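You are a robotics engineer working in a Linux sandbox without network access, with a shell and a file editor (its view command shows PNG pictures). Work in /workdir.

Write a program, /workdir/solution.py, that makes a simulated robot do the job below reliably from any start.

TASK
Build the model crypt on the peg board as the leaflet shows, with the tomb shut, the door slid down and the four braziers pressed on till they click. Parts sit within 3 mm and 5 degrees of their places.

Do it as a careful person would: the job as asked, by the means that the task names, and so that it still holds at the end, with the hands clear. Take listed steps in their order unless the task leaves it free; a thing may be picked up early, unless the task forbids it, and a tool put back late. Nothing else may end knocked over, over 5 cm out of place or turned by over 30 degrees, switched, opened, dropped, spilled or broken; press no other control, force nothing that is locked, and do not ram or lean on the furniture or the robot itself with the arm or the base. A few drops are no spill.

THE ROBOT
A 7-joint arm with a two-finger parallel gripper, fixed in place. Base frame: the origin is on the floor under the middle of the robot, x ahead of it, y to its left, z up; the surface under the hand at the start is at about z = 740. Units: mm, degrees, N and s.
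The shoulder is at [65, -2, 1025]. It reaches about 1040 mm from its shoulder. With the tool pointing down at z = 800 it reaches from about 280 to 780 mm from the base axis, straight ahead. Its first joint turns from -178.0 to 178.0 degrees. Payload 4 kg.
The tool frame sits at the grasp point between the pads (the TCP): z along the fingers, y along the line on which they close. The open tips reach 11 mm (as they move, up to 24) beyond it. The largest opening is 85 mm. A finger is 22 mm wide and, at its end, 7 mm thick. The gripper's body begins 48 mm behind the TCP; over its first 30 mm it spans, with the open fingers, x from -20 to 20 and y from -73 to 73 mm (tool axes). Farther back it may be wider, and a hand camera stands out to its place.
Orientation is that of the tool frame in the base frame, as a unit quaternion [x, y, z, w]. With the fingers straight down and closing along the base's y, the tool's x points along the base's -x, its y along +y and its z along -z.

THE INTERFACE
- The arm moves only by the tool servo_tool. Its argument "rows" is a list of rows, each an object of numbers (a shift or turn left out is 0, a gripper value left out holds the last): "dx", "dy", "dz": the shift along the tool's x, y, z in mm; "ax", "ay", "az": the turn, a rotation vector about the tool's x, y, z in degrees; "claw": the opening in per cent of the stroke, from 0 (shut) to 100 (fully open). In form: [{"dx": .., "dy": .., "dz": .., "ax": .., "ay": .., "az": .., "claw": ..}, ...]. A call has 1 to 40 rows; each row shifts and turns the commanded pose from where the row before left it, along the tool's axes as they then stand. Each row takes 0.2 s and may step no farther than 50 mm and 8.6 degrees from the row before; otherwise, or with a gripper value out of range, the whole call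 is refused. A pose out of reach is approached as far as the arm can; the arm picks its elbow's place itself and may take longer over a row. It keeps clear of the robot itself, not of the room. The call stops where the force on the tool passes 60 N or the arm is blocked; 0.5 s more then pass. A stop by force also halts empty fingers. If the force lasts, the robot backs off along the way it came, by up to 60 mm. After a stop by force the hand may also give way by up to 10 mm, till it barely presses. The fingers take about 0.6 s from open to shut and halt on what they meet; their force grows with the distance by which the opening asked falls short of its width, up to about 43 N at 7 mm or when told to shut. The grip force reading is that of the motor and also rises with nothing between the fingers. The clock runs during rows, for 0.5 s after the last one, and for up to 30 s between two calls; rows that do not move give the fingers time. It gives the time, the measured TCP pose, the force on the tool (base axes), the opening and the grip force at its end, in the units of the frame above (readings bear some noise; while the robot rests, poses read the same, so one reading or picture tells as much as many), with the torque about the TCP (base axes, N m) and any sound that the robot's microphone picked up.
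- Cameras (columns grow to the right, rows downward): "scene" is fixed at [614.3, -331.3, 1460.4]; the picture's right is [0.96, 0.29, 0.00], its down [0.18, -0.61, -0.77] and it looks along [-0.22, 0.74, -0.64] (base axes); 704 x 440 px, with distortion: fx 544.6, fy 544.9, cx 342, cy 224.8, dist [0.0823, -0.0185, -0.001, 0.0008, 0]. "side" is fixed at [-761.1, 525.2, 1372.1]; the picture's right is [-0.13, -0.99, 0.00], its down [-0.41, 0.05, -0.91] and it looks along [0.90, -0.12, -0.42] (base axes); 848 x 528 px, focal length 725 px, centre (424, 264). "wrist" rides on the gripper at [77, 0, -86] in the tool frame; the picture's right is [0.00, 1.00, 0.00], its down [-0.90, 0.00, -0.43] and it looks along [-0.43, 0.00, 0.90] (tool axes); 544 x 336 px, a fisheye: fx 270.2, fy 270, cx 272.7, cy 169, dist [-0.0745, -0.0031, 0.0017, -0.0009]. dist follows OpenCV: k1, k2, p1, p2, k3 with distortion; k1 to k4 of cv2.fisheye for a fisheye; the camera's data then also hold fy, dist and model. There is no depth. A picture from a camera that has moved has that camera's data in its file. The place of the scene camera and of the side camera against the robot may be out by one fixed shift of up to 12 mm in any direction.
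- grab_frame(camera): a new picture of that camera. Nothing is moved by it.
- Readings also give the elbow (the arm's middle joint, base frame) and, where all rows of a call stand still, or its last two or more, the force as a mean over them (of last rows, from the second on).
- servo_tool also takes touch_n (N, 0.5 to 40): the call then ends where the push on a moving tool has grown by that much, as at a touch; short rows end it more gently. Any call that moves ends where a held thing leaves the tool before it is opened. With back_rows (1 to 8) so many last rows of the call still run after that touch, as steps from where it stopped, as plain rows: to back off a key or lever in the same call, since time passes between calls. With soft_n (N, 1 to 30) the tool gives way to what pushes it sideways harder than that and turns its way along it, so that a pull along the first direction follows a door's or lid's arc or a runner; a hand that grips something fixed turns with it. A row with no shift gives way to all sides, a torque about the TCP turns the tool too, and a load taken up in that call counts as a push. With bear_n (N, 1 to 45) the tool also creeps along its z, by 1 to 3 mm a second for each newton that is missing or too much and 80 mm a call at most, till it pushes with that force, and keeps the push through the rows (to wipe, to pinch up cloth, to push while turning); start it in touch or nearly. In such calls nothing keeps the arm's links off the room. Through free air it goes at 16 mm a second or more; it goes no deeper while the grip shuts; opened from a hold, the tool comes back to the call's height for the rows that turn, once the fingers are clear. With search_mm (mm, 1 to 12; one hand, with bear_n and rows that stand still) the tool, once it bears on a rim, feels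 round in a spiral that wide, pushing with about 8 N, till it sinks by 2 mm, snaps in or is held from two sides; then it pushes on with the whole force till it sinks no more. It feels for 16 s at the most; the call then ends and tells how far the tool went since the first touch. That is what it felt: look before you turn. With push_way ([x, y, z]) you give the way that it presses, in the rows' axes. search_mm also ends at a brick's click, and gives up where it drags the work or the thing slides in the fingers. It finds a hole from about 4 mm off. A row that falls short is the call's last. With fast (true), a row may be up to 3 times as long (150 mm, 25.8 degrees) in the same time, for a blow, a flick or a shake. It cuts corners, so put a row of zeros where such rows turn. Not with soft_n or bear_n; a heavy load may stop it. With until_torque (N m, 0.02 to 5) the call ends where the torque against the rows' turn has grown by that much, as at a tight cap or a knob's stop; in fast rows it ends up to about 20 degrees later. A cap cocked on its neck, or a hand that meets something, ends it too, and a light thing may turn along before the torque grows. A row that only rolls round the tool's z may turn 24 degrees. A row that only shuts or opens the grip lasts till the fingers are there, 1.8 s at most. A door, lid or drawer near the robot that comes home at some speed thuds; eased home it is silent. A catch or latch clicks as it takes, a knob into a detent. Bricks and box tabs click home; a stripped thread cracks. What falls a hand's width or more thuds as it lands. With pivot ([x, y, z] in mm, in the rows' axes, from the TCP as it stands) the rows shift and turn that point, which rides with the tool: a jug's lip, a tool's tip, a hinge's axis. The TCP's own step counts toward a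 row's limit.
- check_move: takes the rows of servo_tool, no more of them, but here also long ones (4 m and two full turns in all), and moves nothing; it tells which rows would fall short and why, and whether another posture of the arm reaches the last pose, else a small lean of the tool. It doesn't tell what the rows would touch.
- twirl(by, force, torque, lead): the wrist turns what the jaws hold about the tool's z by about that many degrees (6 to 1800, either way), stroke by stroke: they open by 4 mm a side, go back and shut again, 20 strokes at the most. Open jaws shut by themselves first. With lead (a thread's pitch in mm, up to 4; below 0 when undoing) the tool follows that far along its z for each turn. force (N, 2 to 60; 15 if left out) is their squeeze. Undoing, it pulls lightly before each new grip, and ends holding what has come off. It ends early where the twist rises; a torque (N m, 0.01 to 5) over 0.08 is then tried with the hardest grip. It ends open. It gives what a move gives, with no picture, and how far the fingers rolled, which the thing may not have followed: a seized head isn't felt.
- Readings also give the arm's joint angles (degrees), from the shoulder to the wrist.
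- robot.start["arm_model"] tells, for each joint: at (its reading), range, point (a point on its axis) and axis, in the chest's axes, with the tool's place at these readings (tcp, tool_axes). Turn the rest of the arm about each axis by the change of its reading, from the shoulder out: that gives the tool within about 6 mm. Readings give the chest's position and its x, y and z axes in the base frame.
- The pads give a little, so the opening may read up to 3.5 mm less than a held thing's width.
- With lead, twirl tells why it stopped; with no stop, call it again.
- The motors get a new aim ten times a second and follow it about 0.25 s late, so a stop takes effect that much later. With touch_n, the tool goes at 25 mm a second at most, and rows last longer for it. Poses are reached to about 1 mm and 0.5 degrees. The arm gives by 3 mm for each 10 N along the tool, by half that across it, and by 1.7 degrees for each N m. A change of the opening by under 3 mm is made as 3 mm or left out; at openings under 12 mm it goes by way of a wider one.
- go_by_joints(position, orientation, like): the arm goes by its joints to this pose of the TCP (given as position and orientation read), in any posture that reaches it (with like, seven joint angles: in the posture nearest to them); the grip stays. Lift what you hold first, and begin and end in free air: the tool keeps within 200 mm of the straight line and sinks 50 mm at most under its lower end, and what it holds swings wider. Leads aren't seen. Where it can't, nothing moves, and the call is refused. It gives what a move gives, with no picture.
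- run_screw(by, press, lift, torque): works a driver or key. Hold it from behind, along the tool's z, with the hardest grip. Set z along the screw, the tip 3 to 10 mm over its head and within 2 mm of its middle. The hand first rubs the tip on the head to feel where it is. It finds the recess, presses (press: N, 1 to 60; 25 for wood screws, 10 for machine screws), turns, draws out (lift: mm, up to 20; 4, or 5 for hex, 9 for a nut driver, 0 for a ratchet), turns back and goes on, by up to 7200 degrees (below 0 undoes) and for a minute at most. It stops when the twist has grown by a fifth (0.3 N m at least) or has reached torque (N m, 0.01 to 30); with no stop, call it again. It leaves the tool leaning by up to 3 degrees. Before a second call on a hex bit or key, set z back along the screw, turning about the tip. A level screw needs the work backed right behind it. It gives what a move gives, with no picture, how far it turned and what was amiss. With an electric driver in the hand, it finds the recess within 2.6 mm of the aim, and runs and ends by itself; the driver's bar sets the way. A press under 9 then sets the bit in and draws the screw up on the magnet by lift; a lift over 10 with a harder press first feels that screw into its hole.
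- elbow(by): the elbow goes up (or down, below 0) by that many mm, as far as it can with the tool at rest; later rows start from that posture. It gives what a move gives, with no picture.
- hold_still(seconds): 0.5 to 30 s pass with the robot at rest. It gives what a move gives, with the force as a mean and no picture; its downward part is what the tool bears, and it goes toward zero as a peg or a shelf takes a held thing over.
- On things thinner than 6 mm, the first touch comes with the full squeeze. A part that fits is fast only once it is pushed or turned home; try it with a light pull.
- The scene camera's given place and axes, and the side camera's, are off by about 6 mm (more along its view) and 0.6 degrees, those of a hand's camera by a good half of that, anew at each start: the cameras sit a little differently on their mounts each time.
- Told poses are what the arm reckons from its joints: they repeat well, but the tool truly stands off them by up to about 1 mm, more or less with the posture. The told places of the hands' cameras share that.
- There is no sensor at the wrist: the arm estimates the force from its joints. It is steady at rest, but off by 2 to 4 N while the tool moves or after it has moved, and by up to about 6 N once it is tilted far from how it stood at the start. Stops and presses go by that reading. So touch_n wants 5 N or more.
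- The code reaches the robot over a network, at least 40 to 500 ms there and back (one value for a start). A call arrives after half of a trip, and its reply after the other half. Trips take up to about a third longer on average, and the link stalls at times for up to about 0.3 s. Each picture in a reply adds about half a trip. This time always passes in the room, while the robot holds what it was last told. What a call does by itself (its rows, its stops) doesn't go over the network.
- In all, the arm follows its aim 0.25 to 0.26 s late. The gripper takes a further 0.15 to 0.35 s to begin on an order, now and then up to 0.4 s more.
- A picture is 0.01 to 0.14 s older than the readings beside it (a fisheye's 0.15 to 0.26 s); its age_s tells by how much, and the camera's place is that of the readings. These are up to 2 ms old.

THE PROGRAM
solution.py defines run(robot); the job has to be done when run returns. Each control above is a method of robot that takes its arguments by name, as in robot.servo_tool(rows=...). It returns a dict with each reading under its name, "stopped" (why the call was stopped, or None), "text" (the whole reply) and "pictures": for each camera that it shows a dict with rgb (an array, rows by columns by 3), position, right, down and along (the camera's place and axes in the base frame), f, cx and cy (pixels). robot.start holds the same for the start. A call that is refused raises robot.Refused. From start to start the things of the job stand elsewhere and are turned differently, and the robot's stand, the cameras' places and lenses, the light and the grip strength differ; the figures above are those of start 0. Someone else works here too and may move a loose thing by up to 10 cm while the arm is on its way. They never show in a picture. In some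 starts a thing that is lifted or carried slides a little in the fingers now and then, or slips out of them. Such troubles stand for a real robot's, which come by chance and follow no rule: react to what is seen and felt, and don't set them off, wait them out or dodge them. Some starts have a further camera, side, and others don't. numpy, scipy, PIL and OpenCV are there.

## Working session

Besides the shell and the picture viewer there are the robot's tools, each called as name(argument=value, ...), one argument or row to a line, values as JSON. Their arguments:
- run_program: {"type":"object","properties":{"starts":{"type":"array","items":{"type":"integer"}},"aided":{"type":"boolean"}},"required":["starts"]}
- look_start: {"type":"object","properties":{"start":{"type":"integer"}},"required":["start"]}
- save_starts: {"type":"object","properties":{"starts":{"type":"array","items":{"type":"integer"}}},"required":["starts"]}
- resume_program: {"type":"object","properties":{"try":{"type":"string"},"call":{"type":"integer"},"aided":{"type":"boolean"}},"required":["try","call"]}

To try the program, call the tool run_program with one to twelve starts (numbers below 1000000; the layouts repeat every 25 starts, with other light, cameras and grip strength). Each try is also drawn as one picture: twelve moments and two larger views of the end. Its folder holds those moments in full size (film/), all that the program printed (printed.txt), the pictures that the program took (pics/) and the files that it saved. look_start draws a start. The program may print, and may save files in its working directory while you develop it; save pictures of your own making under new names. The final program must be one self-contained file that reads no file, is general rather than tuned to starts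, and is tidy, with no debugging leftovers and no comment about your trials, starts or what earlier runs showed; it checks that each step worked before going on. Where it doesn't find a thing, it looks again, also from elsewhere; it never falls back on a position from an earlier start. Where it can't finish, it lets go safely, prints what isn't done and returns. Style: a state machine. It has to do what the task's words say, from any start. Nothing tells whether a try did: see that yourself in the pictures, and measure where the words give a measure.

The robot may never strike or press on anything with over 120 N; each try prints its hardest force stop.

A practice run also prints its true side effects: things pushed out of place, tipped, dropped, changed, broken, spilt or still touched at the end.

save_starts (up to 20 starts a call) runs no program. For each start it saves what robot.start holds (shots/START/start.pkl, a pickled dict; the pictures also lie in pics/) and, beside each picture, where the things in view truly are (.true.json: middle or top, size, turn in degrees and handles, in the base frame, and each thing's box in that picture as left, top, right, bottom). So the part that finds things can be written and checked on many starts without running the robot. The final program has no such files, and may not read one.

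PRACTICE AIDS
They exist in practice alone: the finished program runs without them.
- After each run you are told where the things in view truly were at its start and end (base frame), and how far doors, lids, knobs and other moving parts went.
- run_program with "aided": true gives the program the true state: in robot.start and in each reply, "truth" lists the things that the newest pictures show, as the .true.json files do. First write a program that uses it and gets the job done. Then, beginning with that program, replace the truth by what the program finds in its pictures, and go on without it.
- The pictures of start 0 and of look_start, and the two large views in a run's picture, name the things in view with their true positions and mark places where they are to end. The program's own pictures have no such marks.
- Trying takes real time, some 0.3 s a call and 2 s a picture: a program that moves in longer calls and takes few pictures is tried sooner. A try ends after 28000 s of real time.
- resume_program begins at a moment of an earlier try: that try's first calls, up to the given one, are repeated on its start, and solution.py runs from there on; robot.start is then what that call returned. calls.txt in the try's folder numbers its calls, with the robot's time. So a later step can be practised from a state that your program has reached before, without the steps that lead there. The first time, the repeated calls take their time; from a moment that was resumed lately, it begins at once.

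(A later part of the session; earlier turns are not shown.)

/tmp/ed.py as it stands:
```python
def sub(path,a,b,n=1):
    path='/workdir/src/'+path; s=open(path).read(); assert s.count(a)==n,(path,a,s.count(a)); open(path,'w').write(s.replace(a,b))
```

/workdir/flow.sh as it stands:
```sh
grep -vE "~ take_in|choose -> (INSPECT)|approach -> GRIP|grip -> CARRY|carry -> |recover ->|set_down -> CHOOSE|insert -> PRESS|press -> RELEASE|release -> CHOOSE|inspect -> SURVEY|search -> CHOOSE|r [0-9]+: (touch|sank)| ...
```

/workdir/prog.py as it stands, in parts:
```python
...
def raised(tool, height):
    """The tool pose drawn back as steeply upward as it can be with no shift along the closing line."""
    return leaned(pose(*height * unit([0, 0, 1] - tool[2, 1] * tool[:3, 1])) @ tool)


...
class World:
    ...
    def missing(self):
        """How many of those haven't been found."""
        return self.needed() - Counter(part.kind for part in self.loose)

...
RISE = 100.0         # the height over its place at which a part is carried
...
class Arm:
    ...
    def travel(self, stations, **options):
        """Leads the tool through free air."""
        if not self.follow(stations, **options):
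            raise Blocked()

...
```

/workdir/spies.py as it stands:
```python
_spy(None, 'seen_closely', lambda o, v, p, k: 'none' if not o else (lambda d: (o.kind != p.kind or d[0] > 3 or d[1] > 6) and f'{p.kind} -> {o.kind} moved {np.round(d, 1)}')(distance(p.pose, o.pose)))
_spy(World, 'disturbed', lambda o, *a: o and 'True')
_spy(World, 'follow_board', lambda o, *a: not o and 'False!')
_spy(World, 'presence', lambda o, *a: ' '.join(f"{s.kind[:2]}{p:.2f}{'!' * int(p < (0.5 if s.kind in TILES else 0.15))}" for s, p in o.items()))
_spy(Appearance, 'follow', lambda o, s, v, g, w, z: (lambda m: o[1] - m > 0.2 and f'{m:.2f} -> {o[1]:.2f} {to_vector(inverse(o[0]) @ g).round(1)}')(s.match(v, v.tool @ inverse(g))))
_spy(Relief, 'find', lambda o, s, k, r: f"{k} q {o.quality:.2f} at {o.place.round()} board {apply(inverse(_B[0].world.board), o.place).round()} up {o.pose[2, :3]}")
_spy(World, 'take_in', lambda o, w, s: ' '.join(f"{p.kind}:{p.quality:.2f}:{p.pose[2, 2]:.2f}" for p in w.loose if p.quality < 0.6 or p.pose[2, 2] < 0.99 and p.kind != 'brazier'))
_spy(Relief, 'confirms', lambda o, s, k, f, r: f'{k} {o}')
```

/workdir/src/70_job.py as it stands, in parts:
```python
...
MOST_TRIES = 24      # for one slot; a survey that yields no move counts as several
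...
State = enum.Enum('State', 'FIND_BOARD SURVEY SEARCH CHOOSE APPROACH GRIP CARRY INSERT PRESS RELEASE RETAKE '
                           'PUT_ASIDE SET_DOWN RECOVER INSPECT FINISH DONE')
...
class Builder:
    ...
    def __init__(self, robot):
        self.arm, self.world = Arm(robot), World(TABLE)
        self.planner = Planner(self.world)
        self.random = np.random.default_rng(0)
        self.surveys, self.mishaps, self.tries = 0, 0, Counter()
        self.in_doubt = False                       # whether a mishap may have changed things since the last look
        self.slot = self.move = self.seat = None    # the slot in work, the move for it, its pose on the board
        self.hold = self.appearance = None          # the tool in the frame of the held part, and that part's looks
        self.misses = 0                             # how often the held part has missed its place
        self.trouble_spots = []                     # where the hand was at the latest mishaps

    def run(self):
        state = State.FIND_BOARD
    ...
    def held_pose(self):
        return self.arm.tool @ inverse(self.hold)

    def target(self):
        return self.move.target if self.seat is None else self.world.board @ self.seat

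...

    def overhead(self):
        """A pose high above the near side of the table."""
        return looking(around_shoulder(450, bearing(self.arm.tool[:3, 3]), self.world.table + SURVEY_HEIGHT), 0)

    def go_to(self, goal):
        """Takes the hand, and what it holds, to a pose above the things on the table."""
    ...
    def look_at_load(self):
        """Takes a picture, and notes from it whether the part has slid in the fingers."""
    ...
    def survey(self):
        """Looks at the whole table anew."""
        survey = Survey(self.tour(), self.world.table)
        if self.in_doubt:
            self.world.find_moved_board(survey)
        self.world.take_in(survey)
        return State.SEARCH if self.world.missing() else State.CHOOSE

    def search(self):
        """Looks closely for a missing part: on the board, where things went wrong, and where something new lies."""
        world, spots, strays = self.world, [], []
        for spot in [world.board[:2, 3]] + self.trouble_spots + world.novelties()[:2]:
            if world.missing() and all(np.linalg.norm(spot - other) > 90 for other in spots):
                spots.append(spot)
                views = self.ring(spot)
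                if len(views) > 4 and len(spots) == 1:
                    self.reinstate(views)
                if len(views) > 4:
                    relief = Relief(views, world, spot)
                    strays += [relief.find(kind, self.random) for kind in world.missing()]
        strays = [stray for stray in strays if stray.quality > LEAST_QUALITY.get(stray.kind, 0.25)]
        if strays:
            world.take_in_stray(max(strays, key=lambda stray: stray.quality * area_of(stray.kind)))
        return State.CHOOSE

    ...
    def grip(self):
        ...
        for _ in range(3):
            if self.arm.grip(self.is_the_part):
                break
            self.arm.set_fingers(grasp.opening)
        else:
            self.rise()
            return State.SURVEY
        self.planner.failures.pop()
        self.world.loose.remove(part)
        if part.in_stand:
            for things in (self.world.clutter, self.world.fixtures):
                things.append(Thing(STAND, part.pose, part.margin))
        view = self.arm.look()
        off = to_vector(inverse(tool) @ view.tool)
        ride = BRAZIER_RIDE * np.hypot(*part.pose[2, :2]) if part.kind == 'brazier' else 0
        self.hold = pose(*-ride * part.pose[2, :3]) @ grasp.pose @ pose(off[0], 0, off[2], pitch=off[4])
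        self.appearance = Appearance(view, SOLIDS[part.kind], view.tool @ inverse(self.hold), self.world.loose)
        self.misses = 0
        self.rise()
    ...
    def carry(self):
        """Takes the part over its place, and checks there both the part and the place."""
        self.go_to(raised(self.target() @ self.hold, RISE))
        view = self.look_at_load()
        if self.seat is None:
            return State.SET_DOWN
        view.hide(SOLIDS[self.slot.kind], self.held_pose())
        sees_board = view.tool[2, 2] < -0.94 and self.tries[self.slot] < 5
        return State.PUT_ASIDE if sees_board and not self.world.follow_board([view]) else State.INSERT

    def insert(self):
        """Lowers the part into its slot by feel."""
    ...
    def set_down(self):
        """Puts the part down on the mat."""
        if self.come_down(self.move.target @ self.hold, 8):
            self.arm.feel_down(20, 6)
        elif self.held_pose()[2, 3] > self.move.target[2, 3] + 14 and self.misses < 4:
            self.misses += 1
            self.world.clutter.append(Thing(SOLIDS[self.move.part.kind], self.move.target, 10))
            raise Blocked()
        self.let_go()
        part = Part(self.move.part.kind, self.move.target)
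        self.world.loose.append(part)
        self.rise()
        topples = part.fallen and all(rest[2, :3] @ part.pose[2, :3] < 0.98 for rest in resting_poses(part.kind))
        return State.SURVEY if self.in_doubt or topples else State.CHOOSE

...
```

```bash
cd /workdir; cat src/50_plan.py; cat mkresume.py; cat tail.py; cat exp_cap.py; cat build.py
```

```text
# ---------------------------------------------------------------- planning

RISE = 100.0         # the height over its place at which a part is carried
PLAY = 6.0           # the room between each open finger and the part
MOST_TILT = 55.0     # of the tool, from upright
LEVEL, ASLANT = 0.2, 0.7    # how steep the closing line may be as a rule, and for moving a part that fell
TILTS = np.arange(-52.5, 53, 7.5)
SKEWS = (0, -15, 15, -30, 30)

# Where a part can be pinched: a point, the turn of the closing line from the part's y, the width there,
# how far past the point the finger tips may go, a cost for the less sure holds, and the line's rise.
Site = namedtuple('Site', 'point yaw width depth cost roll', defaults=[0])
BY_THE_BASE = [Site((0, 0, 9), yaw, 2 * EDGE, 7, 3) for yaw in (0, 90)]
SITES = {
    'floor': BY_THE_BASE,
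    'wall': [Site((0, WALL_Y, 52), 0, 11, 13, 0), Site((0, WALL_Y, 50), 90, 50, 12, 1)] + BY_THE_BASE,
    'doorway': [Site((0, WALL_Y, 42), 90, 50, 12, 0)] + BY_THE_BASE
    + [Site((side * 20, WALL_Y, 42), 0, 11, 12, 3) for side in (-1, 1)],
    'corner': [Site((along, WALL_Y, 52), 0, 11, 13, along / 20) for along in (9, 15, 20)]
    + [Site((-WALL_Y, -along, 52), 90, 11, 13, along / 20) for along in (9, 15, 20)]
    + [Site((0, WALL_Y, 50), 90, 50, 12, 3), Site((-WALL_Y, 0, 50), 0, 50, 12, 3)] + BY_THE_BASE,
    'tomb': [Site((0, 0, 11), 90, 24, 8, 0), Site((0, 0, 11), 0, 42, 8, 0.5)],
    'lid': [Site((0, 0, 8), 90, 26, 5.5, 0), Site((0, 0, 8), 0, 44, 5.5, 0.5)],
    'door': [Site((0, 0, 46), 0, 11, 8, 0), Site((0, 0, 45), 90, 49, 3, 3)],
    'brazier': [Site((0, 0, 14), yaw, 18, 7, 0) for yaw in range(0, 180, 30)],
}
STRAY_SITES = {
    'floor': [Site((x, y, 6), 0, 12, 8, 2, 90) for x in (-18, 18) for y in (-18, 18)],
    'tomb': [Site((0, 0, 9), 0, 18, 8, 2, 90)],
    'lid': [Site((0, 0, 2), 90, 15, 1.8, 3), Site((0, 0, 2), 0, 33, 1.8, 3), Site((0, 0, 6), 0, 13, 8, 3, 90)],
    'door': [Site((0, 0, 25), 0, 50, 2, 3, 90), Site((0, 0, 20), 90, 32, 2, 3), Site((0, 0, 8), 0, 4, 7, 3)],
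    'brazier': [Site((0, 0, 14), yaw, 18, 7, 0) for yaw in range(0, 180, 10) if yaw % 30]
    + [Site((0, 0, 14.5), 0, 29, 7, 4, 90)],
}
PAD_SPOTS = [(1.0, 0, 0.0), (1.0, 5, 0.3), (1.0, -5, 0.3), (0.7, 5, 0.8), (0.7, -5, 0.8), (0.55, 7, 1.6),
             (0.55, -7, 1.6)]    # the share of a site's depth, the shift across the pads, the cost
SHALLOW_SPOTS = [(0.55, 0, 1.2), (0.25, 0, 3), (0.25, 7, 4), (0.25, -7, 4), (0.7, 10, 4), (0.7, -10, 4)]
LIKE_TURNS = {'tomb': (0, 180), 'lid': (0, 180), 'door': (0, 180), 'brazier': range(0, 360, 15)}

# The tool's pose in the part's frame, as the fingers come down and once they have shut and squared the part.
Grasp = namedtuple('Grasp', 'entry opening pose width cost')
Move = namedtuple('Move', 'cost part grasp target')
Landing = namedtuple('Landing', 'rest poses tipped')


def seats(slot, board):
    """The poses in which a part may be let go in its slot. The door may be left part way down its grooves."""
    return [board @ pose(slot.x, slot.y, slot.z + short, slot.yaw + turn)
            for short in ((0, 14, 20) if slot.kind == 'door' else [0]) for turn in LIKE_TURNS.get(slot.kind, [0])]


def handiness(kind, frame):
    """How good a start it is for a part to lie so on the table: upright, or flat in the case of the door."""
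    return abs(frame[2, 1]) if kind == 'door' else frame[2, 2]


@functools.lru_cache(maxsize=None)
def landings(kind):
    """The ways to leave a part on the table, the handiest first: at rest, or else tipped toward that rest."""
    rests = resting_poses(kind)
    if kind == 'brazier':
        return [Landing(rests[0], rests[:1], False)]
    slants = [grounded(kind, pose(**{axis: angle})) for axis in ('pitch', 'roll') for angle in range(0, 360, 15)]
    ends, ways = [toppled(kind, slant) for slant in slants], []
    for rest in sorted(rests[kind == 'door':], key=lambda rest: -handiness(kind, rest)):
        tipped = [slant for slant, end in zip(slants, ends) if end is rest and slant[2, :3] @ rest[2, :3] < 0.98]
        ways += [Landing(rest, [grounded(kind, rest)], False), Landing(rest, tipped, True)]
    return [way for way in ways if way.poses]


def grasps(part, to_mat, steepest, any_hold):
    """All ways of pinching a part from above. For a move to the mat the fingers may come askew to it."""
    sites, spots = SITES[part.kind], PAD_SPOTS
    entries = [(skew, 2 * PLAY + 0.65 * abs(skew), 0) for skew in (SKEWS if to_mat else [0])]
    if any_hold or part.fallen:
        spots = spots + SHALLOW_SPOTS
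    if any_hold:
        sites = sites + STRAY_SITES.get(part.kind, [])
        entries += [(skew, PLAY + 0.36 * abs(skew), 3) for skew in range(-45, 46, 15)]
    for site in sites:
        frame = pose(*site.point, yaw=site.yaw, roll=site.roll)
        up = part.pose[2, :3] @ frame[:3, :3]
        if abs(up[1]) < steepest:
            frame = frame @ pose(pitch=np.degrees(np.arctan2(up[0], up[2])))
            for tilt, (share, shift, cost), turn in itertools.product(TILTS, spots, (0, 180)):
                tool = pose(pitch=180 + tilt) @ pose(shift, 0, share * site.depth - tip_reach(site.width), turn)
                for skew, room, risk in entries:
                    if risk or abs(skew) <= 15 or site.width < 30 or site in BY_THE_BASE:    # else it would jam
                        yield Grasp(frame @ pose(yaw=skew) @ tool, min(FULLY_OPEN, site.width + room), frame @ tool,
                                    site.width, site.cost + cost + risk + (2 + abs(skew) / 10) * bool(skew))


class Planner:
    """Finds grasps, places to set things down, and ways for the hand through the known world."""

    def __init__(self, world):
        self.world = world
        self.failures = []    # the tool poses at which a grip came to nothing

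    def efforts(self, tools, widths, steepest=LEVEL):
        """The cost of holding a part at each of some tool poses; infinite where it can't be done."""
        tilt = np.degrees(np.arccos(np.clip(-tools[:, 2, 2], -1, 1)))
        lowest = tools[:, 2, 3].copy()
        for width in set(widths):
            lowest[widths == width] += (tools[widths == width, 2, :3] @ hand_corners(width).T).min(1)
        good = (tilt < MOST_TILT) & (np.abs(tools[:, 2, 1]) < steepest) & (lowest > self.world.table + 1.5)
        costs = np.full(len(tools), np.inf)
        if good.any():
            costs[good] = strain(tools[good]) + (tilt[good] / 25) ** 1.5 + 10 * tools[good, 2, 1] ** 2
        return costs

    @staticmethod
    def descent(tool, opening, width):
        """The room that the hand takes up as it comes down to a tool pose and shuts; None if out of reach."""
        way = np.array([raised(tool, height) for height in (0, 12, 25, 45, 70, RISE)])
        if strain(way).max() > strain(tool) + BENT_BACK / 2 or distance(way[2], tool)[1] > 0.1:
            return None
        return Boxes.join([hand_boxes(width).at(tool), hand_boxes(opening).at(way), hand_boxes(FULLY_OPEN).at(way[-1])])

    def crowding(self, tool, opening, width, obstacles):
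        """The cost of coming down to a tool pose between obstacles; infinite where the hand would touch them."""
        hand = self.descent(tool, opening, width)
        gap = hand.gap(obstacles) if hand else 0
        return 3 * (1 - gap / 10) ** 2 if gap >= 1 else np.inf

    def moves(self, part, targets, obstacles, to_mat=False, risks=0.0, any_hold=False):
        """Ways of taking a part to the target poses, the cheapest first and one to each."""
        steepest = ASLANT if any_hold or to_mat and part.fallen else LEVEL
        options = list(grasps(part, to_mat, steepest, any_hold))
        if not options or not targets:
            return
        entries, _, tools, widths, costs = map(np.array, zip(*options))
        entries = part.pose @ entries
        costs = costs + self.efforts(entries, widths, steepest)
        for failure in self.failures:
            near = np.linalg.norm(entries[:, :3, 3] - failure[:3, 3], axis=1) < 20
            costs += 3 * (near & (np.abs(entries[:, :3, 1] @ failure[:3, 1]) > 0.9))
        usable = costs < BENT_BACK
        if not usable.any():
            return
        options = list(itertools.compress(options, usable))
        costs = costs[usable] + np.reshape(risks, (-1, 1)) \
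            + [self.efforts(target @ tools[usable], widths[usable], steepest) for target in targets]
        if part.kind != 'door':
            costs[costs > BENT_BACK] = np.inf
        own = Boxes.around(part.solids)

        @functools.lru_cache(maxsize=None)
        def picking(k):
            grasp = options[k]
            hand = hand_boxes(grasp.opening).at(grasp.entry)
            if hand.at(part.pose).gap(obstacles, 1) < 1 or hand.gap(own) < 2.5:
                return np.inf
            return self.crowding(part.pose @ grasp.entry, grasp.opening, grasp.width, obstacles)

        found, given = {}, set()
        for number in np.argsort(costs, axis=None)[:np.isfinite(costs).sum()]:
            t, k = divmod(int(number), len(options))
            for ready in sorted(found, key=lambda ready: found[ready].cost):
                if found[ready].cost <= costs[t, k] + 0.1:
                    given.add(ready)
                    yield found.pop(ready)
            bound = found[t].cost if t in found else np.inf
            if t not in given and costs[t, k] + picking(k) < bound:
                grasp = options[k]
                cost = costs[t, k] + picking(k) \
                    + self.crowding(targets[t] @ grasp.pose, grasp.width + 2 * PLAY, grasp.width, obstacles)
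                if cost < bound:
                    found[t] = Move(cost, part, grasp, targets[t])
        yield from sorted(found.values(), key=lambda move: move.cost)

    def free_spots(self, part, keep_clear=(), count=3):
        """Roomy spots on the bare mat, well in from the table's edge, and in easy reach or nearer than the part."""
        world = self.world
        free = world.bare.copy()
        for thing in world.things(but=[part]):
            free &= footprint(thing.solids, thing.pose, free.shape) == 0
        room, inland = (CELL * cv2.distanceTransform(np.uint8(area), cv2.DIST_L2, 5) for area in (free, world.top))
        places = MAP_CORNER + CELL * np.moveaxis(np.indices(free.shape)[::-1], 0, -1)
        radius = remoteness(places)
        merit = np.minimum(room, 80) + 0.3 * np.minimum(inland, 200) - 0.12 * np.abs(radius - 480) \
            - 0.02 * np.linalg.norm(places - world.board[:2, 3], axis=-1)
        merit[(room < 42) | (radius < 320) | (radius > max(700, remoteness(part.place) - 50))] = -np.inf
        for other in keep_clear:
            merit[np.linalg.norm(places - other.place[:2], axis=-1) < 200] = -np.inf
        spots = []
        while len(spots) < count and np.isfinite(merit.max()):
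            spots.append(places[np.unravel_index(merit.argmax(), merit.shape)])
            merit[np.linalg.norm(places - spots[-1], axis=-1) < 70] = -np.inf
        return spots

    def direct(self, part, goals, obstacles):
        """The best move that takes a part straight into its slot, or None. Only a door goes there as it fell."""
        if part.stray or part.fallen and part.kind != 'door':
            return None
        return next(self.moves(part, goals, obstacles, False, [goal[2, 3] - goals[0][2, 3] for goal in goals]), None)

    def stage(self, part, goals, obstacles, keep_clear=(), last_resort=False):
        """A move to the bare mat that rights a part, or after which it can reach one of the goals or be righted."""
        kind, ways = part.kind, landings(part.kind)
        places = self.free_spots(part, keep_clear, 20 if last_resort else 3)
        spots = [pose(x, y, self.world.table, yaw) for x, y in places for yaw in range(0, 360, 30)]
        for way in ways:
            if way.tipped and not part.stray and handiness(kind, way.rest) < handiness(kind, part.pose) + 0.3:
                continue
            better = [spot @ frame for other in ways if handiness(kind, other.rest) > handiness(kind, way.rest) + 0.3
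                      for frame in other.poses for spot in spots[:12]]
            targets = [spot @ frame for frame in way.poses for spot in spots]
            risks = [20 * (1 - target[2, :3] @ way.rest[2, :3]) + max(remoteness(target[:3, 3]) - 650, 0) / 50
                     for target in targets]
            for move in self.moves(part, targets, obstacles, True, risks, part.stray or last_resort):
                staged = Part(kind, move.target)
                if way.tipped or not goals or self.direct(staged, goals, obstacles) \
                        or next(self.moves(staged, better, obstacles, True), None):
                    return move
        return None

    def make_room(self, part, goals, caution, keep_clear=()):
        """A move that takes away a loose part which keeps the hand from another."""
        world = self.world
        move = self.stage(part, goals, world.obstacles(world.loose, caution=caution), keep_clear)
        if move is None or len(keep_clear) > 2:
            return None
        hand = self.descent(part.pose @ move.grasp.entry, move.grasp.opening, move.grasp.width)
        keep_clear = (*keep_clear, part)
        for other in world.loose:
            if other not in keep_clear and not other.in_stand and hand.gap(other.boxes(caution)) < 1:
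                return self.stage(other, [], world.obstacles([other], caution=caution), keep_clear) \
                    or self.make_room(other, [], caution, keep_clear)
        return None

    def parking(self, part, grasp):
        """A pose in which a held part can be left as it lay before: on the open mat, or else where it came from."""
        lying, obstacles = grounded(part.kind, part.pose), self.world.obstacles()
        spots = [] if part.in_stand else self.free_spots(part)
        targets = [pose(x, y, self.world.table, yaw) @ lying for x, y in spots for yaw in range(0, 360, 30)]
        costs = [self.efforts(np.array([target @ grasp.pose]), np.array([grasp.width]))[0]
                 + self.crowding(target @ grasp.pose, grasp.width + 2 * PLAY, grasp.width, obstacles)
                 for target in targets]
        return targets[np.argmin(costs)] if np.isfinite(costs).any() else part.pose

    def next_move(self, slot):
        """The next move toward filling a slot (or None), and whether it leads into it. Strays are cleared first."""
        world, goals = self.world, seats(slot, self.world.board)

        def straight_in(part, caution):
            return self.direct(part, goals, world.obstacles([part], caution=caution))

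        def by_the_mat(part, caution):
            return self.stage(part, [] if part.stray else goals, world.obstacles([part], caution=caution))

        def after_another(part, caution):
            return self.make_room(part, [] if part.stray else goals, caution)

        def anyhow(part, caution):
            return self.stage(part, [], world.obstacles([part], caution=caution), last_resort=True)

        strays = [part for part in world.loose if part.stray]
        fitting = [part for part in world.loose if part.kind == slot.kind and not part.stray]
        ways = list(itertools.product((1.0, 0.2), (straight_in, by_the_mat, after_another))) + [(0.2, anyhow)]
        for parts, (caution, way) in itertools.product((strays, fitting), ways):
            moves = list(filter(None, (way(part, caution) for part in parts)))
            if moves:
                return min(moves, key=lambda move: move.cost), way is straight_in
        return None, False

    def route(self, start, goal, boxes):
        """Tool poses that lead the boxes round the hand from one pose to another, clear of all things."""
        obstacles = self.world.obstacles(floor=80)
        wanted = min(15, boxes.at([start, goal]).gap(obstacles, 20) - 2)

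        def vias(tool):
            inward = around_shoulder(430, bearing(tool[:3, 3]), self.world.table + 320) - tool[:3, 3]
            return [[], [raised(tool, 60)], [raised(tool, 150)], [raised(tool, 40), leaned(pose(*inward) @ tool)]]

        ways = [sweep([start] + first + last[::-1] + [goal]) for first in vias(start) for last in vias(goal)]
        best, best_gap = None, -np.inf
        for way in sorted(ways, key=len):
            gap = boxes.at(way).gap(obstacles, 20)
            if gap >= wanted:
                return way
            if gap > best_gap:
                best, best_gap = way, gap
        return best


def sweep(stations):
    """Tool poses a row apart that lead through the stations as the joints would."""
    way = []
    for start, goal in zip(stations, stations[1:]):
        first, last = joints_for(start), joints_for(goal)
        fine = [tool_pose(first + share * (last - first)) for share in np.linspace(0, 1, 9)]
        rows = 8 * max(max(np.divide(distance(a, b), (38, 7.5))) for a, b in zip(fine, fine[1:]))
        way += [tool_pose(first + share * (last - first)) for share in np.linspace(0, 1, int(rows) + 2)[1:-1]]
        way.append(goal)
    return way


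"""python mkresume.py RUN CALL STATE: solution.py that goes on from that call of an earlier run"""
import sys,base64,os; from ana import *
L=load(sys.argv[1]); n=int(sys.argv[2]); e=[e for e in pics(L) if e['n']<=n][-1]; k=[i for i,x in enumerate(L) if x is e][0]
w=[x for x in L[:k+3] if x['call']=='world'][-1]['world']
S=dict(mount=e['mount'],corr=e['corr'],board=e['board'],table=e['table'],built=e['built'],w=w)
os.system('python build.py')
open('solution.py','a').write(f'''
import base64
_S=pickle.loads(base64.b64decode({base64.b64encode(pickle.dumps(S))!r}))
def _arm(self, robot):
    self.robot, self.reading = robot, robot.start
    self.aim, self.mount, self.correction, self.load, self.shut, self.clicked = self.tool, _S['mount'], _S['corr'], None, False, False
Arm.__init__ = _arm
def _first(self):
    W=self.world; W.board,W.table=_S['board'],_S['table']; W.built={{Slot(*s):F for s,F in _S['built']}}; W.placed=dict(W.built); self.surveys=1
    w=_S['w']; o=[Thing([Solid(c,'stone') for c in cs],P,m) for cs,P,m in w['other']]; W.leaflets=o[:w['nleaf']]
    return State.{sys.argv[3]}
Builder.find_board=_first
''')


# ======================= DEV TAIL =======================
import pickle, time, traceback, copy
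np.set_printoptions(precision=2, suppress=True, linewidth=200)
_LOG = []; _TXT = []; _B = [None]; _STATE = ['']
def _say(*a):
    _TXT.append(' '.join(str(x) for x in a))
class _Robot:
    def __init__(s, robot): s._r = robot; s.start = robot.start; s.Refused = robot.Refused; s.n = 0
    def __getattr__(s, name):
        f = getattr(s._r, name)
        def g(**kw):
            b = _B[0]; s.n += 1
            r = f(**kw)
            rec = dict(aim=b.arm.aim.copy(), n=s.n, state=_STATE[0], call=name, kw={k: v for k, v in kw.items() if k != 'rows'}, nrows=len(kw.get('rows', ())), r={k: v for k, v in r.items() if k not in ('text', 'pictures')})
            if name == 'grab_frame':
                rec.update(mount=b.arm.mount, reading={k: v for k, v in b.arm.reading.items() if k not in ('text', 'pictures', 'truth')}, pic=r['pictures'][kw['camera']], corr=b.arm.correction.copy(), board=copy.copy(b.world.board), hold=copy.copy(b.hold), load=b.arm.load, slot=b.slot and tuple(b.slot), seat=b.seat, table=b.world.table,
                           kind=b.move and b.move.part.kind, part=b.move and b.move.part.pose.copy(), grasp=b.move and tuple(b.move.grasp), target=b.move and b.move.target, built=[(tuple(k), v) for k, v in b.world.built.items()])
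            _LOG.append(rec)
            if name != 'grab_frame' and (r['stopped'] or r.get('heard') or 'search_mm' in kw):
                e = ''
                if b.arm.load and b.seat is not None:
                    T = pose(*r['position']); T[:3, :3] = Rotation.from_quat(r['orientation']).as_matrix()
                    D = inverse(b.world.board @ b.seat) @ T @ inverse(b.hold); e = to_vector(D).round(1)
                _say('     ', s.n, rec['kw'].keys() - {'push_way', 'position', 'orientation', 'like'} or '', e, 'F', np.round(r.get('mean force', r['contact_force']), 0), 'w', r['gripper_width'], (r['stopped'] or '').replace('stopped in row', 'r').replace('the force on the tool changed by as much as was asked', 'touch').replace('it sank and bears again, or is held from two sides', 'sank').split('; the commanded')[0][:110], r.get('heard', ''))
            return r
        return g
def _wrap(name):
    f = getattr(Builder, name)
    def g(self):
        _STATE[0] = name; t = time.process_time()
        try:
            out = f(self)
        except Exception as e:
            _say(self.arm.robot.n, name, 'RAISED', type(e).__name__, [f'{x.name}:{x.lineno}' for x in traceback.extract_tb(e.__traceback__)][1:], e); raise
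        x = ''
        if name == 'choose' and self.move and self.slot:
            T = self.move.part.pose @ self.move.grasp.entry
            x = f"{SLOTS.index(self.slot)} {self.move.part.kind} {'direct' if self.seat is not None else 'STAGE'} cost {self.move.cost:.1f} w {self.move.grasp.width} tilt {np.degrees(np.arccos(-T[2, 2])):.0f} at {self.move.part.place.round()}"
        if name in ('survey', 'find_board') and self.world.board is not None:
            x = f"board {self.world.board[:3, 3]} {np.degrees(np.arctan2(self.world.board[1, 0], self.world.board[0, 0])):.2f} loose {len(self.world.loose)} missing {dict(self.world.missing())}"
            _LOG.append(dict(state=name, call='world', world=dict(table=self.world.table, board=self.world.board.copy(), loose=[(p.kind, p.pose.copy(), p.quality) for p in self.world.loose], bare=np.packbits(self.world.bare), other=[([s.corners for s in t.solids], t.pose, t.margin) for t in self.world.leaflets + self.world.clutter], nleaf=len(self.world.leaflets))))
        _say(self.arm.robot.n, f"t{self.arm.reading['t']:.0f}", name, '->', out.name, f'({time.process_time() - t:.1f}s)', 'j3 %.0f' % self.arm.reading['joint angles'][2], x)
        return out
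    setattr(Builder, name, g)
for _s in State:
    if _s is not State.DONE: _wrap(_s.name.lower())
def _spy(owner, name, show):
    f = getattr(owner, name) if owner else globals()[name]
    def g(*a, **k):
        out = f(*a, **k); t = show(out, *a, **k)
        if t: _say('      ~', name, t)
        return out
    setattr(owner, name, g) if owner else globals().__setitem__(name, g)
exec(SPIES) if 'SPIES' in globals() else None
def run(robot):
    b = _B[0] = Builder(_Robot(robot))
    try:
        b.run()
    except BaseException:
        print(traceback.format_exc()[-600:])
    finally:
        open('log.txt', 'w').write('\n'.join(_TXT) + '\n'); pickle.dump(_LOG, open('log.pkl', 'wb'))
        print('t', b.arm.reading['t'], 'surveys', b.surveys, 'tries', sum(b.tries.values()), 'mishaps', b.mishaps)

_tour = Builder.tour
def _capped(self):
    if self.surveys > 11: raise KeyboardInterrupt('cap')
    return _tour(self)
Builder.tour = _capped
import glob, sys
src=''.join(open(f).read() for f in sorted(glob.glob('/workdir/src/*.py'))).rstrip()+'\n'
if 'final' not in sys.argv:
    src+=open('/workdir/tail.py').read().replace("exec(SPIES) if 'SPIES' in globals() else None",open('/workdir/spies.py').read())
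open('/workdir/solution.py','w').write(src)
```

```bash
cd /workdir; cat > /tmp/e8.py <<'EOF'
import sys; sys.path.insert(0,'/tmp')
from ed import sub
f='70_job.py'
sub(f,"""        self.trouble_spots = []                     # where the hand was at the latest mishaps
""","""        self.trouble_spots = []                     # where the hand was at the latest mishaps
        self.handled = set()                        # the kinds of part that have been in the fingers
""")
sub(f,"""    def overhead(self):
""","""    def lost(self):
        \"\"\"The missing kinds that call for a close search: those that were handled, or all once surveys have failed.\"\"\"
        return [kind for kind in self.world.missing() if kind in self.handled or self.tries[self.slot] > MOST_TRIES / 2]

    def overhead(self):
""")
sub(f,"""        return State.SEARCH if self.world.missing() else State.CHOOSE

    def search(self):
        \"\"\"Looks closely for a missing part:""","""        return State.SEARCH if self.lost() else State.CHOOSE

    def search(self):
        \"\"\"Looks closely for a lost part:""")
sub(f,"if world.missing() and all(np.linalg.norm(spot - other)","if self.lost() and all(np.linalg.norm(spot - other)")
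sub(f,"for kind in world.missing()]\n        strays","for kind in self.lost()]\n        strays")
sub(f,"""        self.world.loose.remove(part)
""","""        self.world.loose.remove(part)
        self.handled.add(part.kind)
""")
sub(f,"""        self.go_to(raised(self.target() @ self.hold, RISE))
        view = self.look_at_load()
""","""        above = raised(self.target() @ self.hold, RISE)
        if self.move.part.stray:    # it may hang lower than is known
            self.arm.travel([raised(self.arm.aim, RISE / 2)])
            above = raised(above, RISE / 2)
        self.go_to(above)
        view = self.look_at_load()
""")
sub(f,"""        elif self.held_pose()[2, 3] > self.move.target[2, 3] + 14 and self.misses < 4:
""","""        elif self.held_pose()[2, 3] > self.move.target[2, 3] + 14 and self.misses < 4 and not self.move.part.stray:
""")
EOF
python /tmp/e8.py; awk 'length>120{print FILENAME": "FNR}' src/*.py; sed -i "s/W.placed=dict(W.built); self.surveys=1/W.placed=dict(W.built); self.surveys=1; self.handled={{s.kind for s in W.built}}/" mkresume.py; grep -n "handled" mkresume.py | head; bash flow.sh 032_start45 | sed -n '1,200p' | grep -n -i -E "recover|survey|search|inspect" | head -30
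```

```text
15:    W=self.world; W.board,W.table=_S['board'],_S['table']; W.built={{Slot(*s):F for s,F in _S['built']}}; W.placed=dict(W.built); self.surveys=1; self.handled={{s.kind for s in W.built}}
2:66 grip -> SURVEY 
3:93 survey -> CHOOSE loose 15 
5:181 grip -> SURVEY 
6:208 survey -> CHOOSE loose 10 
9:288 survey -> SEARCH loose 7 missing {'door': 1}
17:355 set_down -> SURVEY 
18:382 survey -> SEARCH loose 7 missing {'door': 1}
31:462 set_down -> SURVEY 
32:489 survey -> CHOOSE loose 8 
34:528 survey -> SEARCH loose 10 missing {'wall': 1}
43:618 set_down -> SURVEY 
44:645 survey -> CHOOSE loose 11 
46:657 inspect -> CHOOSE 
50:692 survey -> CHOOSE loose 11 
52:704 inspect -> CHOOSE 
54:716 set_down -> SURVEY 
55:743 survey -> CHOOSE loose 11 
57:774 set_down -> SURVEY 
```

```bash
cd /workdir; bash flow.sh 032_start45 | sed -n '5,10p'; grep -n -E "^2[4-6][0-9] " runs/032_start45/log.txt | head -20; ls runs | tail -3; grep -n -E "^ *2(5[5-9]|6[0-3])" runs/032_start45/calls.txt | cut -c1-140
```

```text
181 grip -> SURVEY 
208 survey -> CHOOSE loose 10 
208 6 doorway STAGE cost 11.0 w 11 tilt 30 at [873 291 763]
259 carry RAISED Dropped ['carry:1956', 'go_to:1753', 'travel:1615', 'follow:1608', 'take:1591'] 
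288 survey -> SEARCH loose 7 missing {'door': 1}
 f door q 1.48 B [-177 -41 21] up [-0.33 -0.39 0.86]
77:241 t503 grip -> CARRY (0.1s) j3 4 
78:243 t506 carry -> INSERT (0.2s) j3 11 
80:246 t515 insert -> PRESS (0.0s) j3 11 
81:246 t515 press -> RELEASE (0.0s) j3 11 
82:250 t520 release -> CHOOSE (0.1s) j3 11 
83:250 t520 choose -> APPROACH (0.5s) j3 11 8 corner direct cost 1.1 w 11 tilt 0 at [298. 323. 772.]
84:252 t523 approach -> GRIP (0.3s) j3 20 
85:258 t536 grip -> CARRY (0.1s) j3 21 
87:259 carry RAISED Dropped ['carry:1956', 'go_to:1753', 'travel:1615', 'follow:1608', 'take:1591'] 
88:261 t541 recover -> SURVEY (0.0s) j3 26 
032_start168
032_start30
032_start45
255:255 532.1 s servo_tool
256:256 533.6 s servo_tool
257:257 533.9 s grab_frame
258:258 536.3 s servo_tool
259:259 537.6 s servo_tool
260:260 538.7 s servo_tool
261:261 541.3 s servo_tool
262:262 544.6 s servo_tool
263:263 546.0 s go_by_joints
```

```bash
cd /workdir; python mkresume.py 032_start45 259 SURVEY; cat exp_cap.py >> solution.py; python -c "import ast;ast.parse(open('solution.py').read())"
```

```text
(no output)
```

resume_program(
  try="032_start45",
  call=261,
  aided=true,
)

```text
start 45: the program ran to its end; ended at 1259 s after 323 calls; force stops 0; side effects: none; picture: runs/033_start45/film.png
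truly, at the start (base frame, mm): peg board middle [570.0, 375.0, 752.0], turned -32.0 degrees; pegged floor tile middle [526.0, 156.0, 749.0], turned 38.0 degrees; crypt wall tile middle [367.0, 529.0, 771.0], turned 135.0 degrees; crypt wall tile middle [317.0, 466.0, 771.0], turned 25.0 degrees; crypt wall tile middle [660.0, 112.0, 771.0], turned -120.0 degrees; grooved doorway tile middle [874.0, 307.0, 766.0], turned 172.0 degrees; crypt corner tile middle [342.0, 671.0, 777.0], turned 176.0 degrees; crypt corner tile middle [677.0, 221.0, 777.0], turned 0.0 degrees; crypt corner tile middle [828.0, 211.0, 777.0], turned 145.0 degrees; crypt corner tile middle [303.0, 336.0, 777.0], turned 114.0 degrees; model tomb middle [393.0, 264.0, 749.0], turned -36.0 degrees; tomb lid middle [419.0, 224.0, 746.0], turned -55.0 degrees; model plank door middle [399.0, 433.0, 769.0], turned -37.0 degrees; model brazier middle [428.0, 580.0, 749.0], turned -50.0 degrees; model brazier middle [502.0, 233.0, 749.0], turned 103.0 degrees; model brazier middle [356.0, 395.0, 749.0], turned 74.0 degrees
truly, at the end (base frame, mm): peg board middle [570.0, 375.0, 752.0], turned -32.0 degrees; pegged floor tile middle [573.0, 379.0, 763.0], turned -32.0 degrees; crypt wall tile middle [529.0, 407.0, 785.0], turned 58.0 degrees; crypt wall tile middle [601.0, 423.0, 785.0], turned -32.0 degrees; crypt wall tile middle [617.0, 352.0, 785.0], turned -122.0 degrees; grooved doorway tile middle [545.0, 336.0, 780.0], turned 148.0 degrees; crypt corner tile middle [501.0, 364.0, 791.0], turned 58.0 degrees; crypt corner tile middle [557.0, 451.0, 791.0], turned -32.0 degrees; crypt corner tile middle [590.0, 308.0, 791.0], turned 148.0 degrees; crypt corner tile middle [645.0, 396.0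, 791.0], turned -121.0 degrees; model tomb middle [574.0, 379.0, 776.0], turned -32.0 degrees; tomb lid middle [574.0, 378.0, 788.0], turned -32.0 degrees; model plank door middle [534.0, 319.0, 792.0], turned -32.0 degrees; model brazier middle [668.0, 402.0, 836.0], turned -53.0 degrees; model brazier middle [478.0, 358.0, 836.0], turned -176.0 degrees; model brazier middle [595.0, 285.0, 836.0], turned -102.0 degrees
Recovering from a mishap: Dropped in GRIP.
The crypt is built.
t 1258.5 surveys 5 tries 16 mishaps 1
```

```bash
cd /workdir; rm -rf src_v8; cp -r src src_v8; python build.py final; cp solution.py final_v8.py; python -m pyflakes solution.py 2>&1 | head; tail -5 solution.py; wc -l solution.py; df -h /workdir | tail -1
```

```text
python3.13: No module named pyflakes
        return State.DONE


def run(robot):
    Builder(robot).run()
2102 solution.py
/dev/vda        252G   16G   66G  20% /
```

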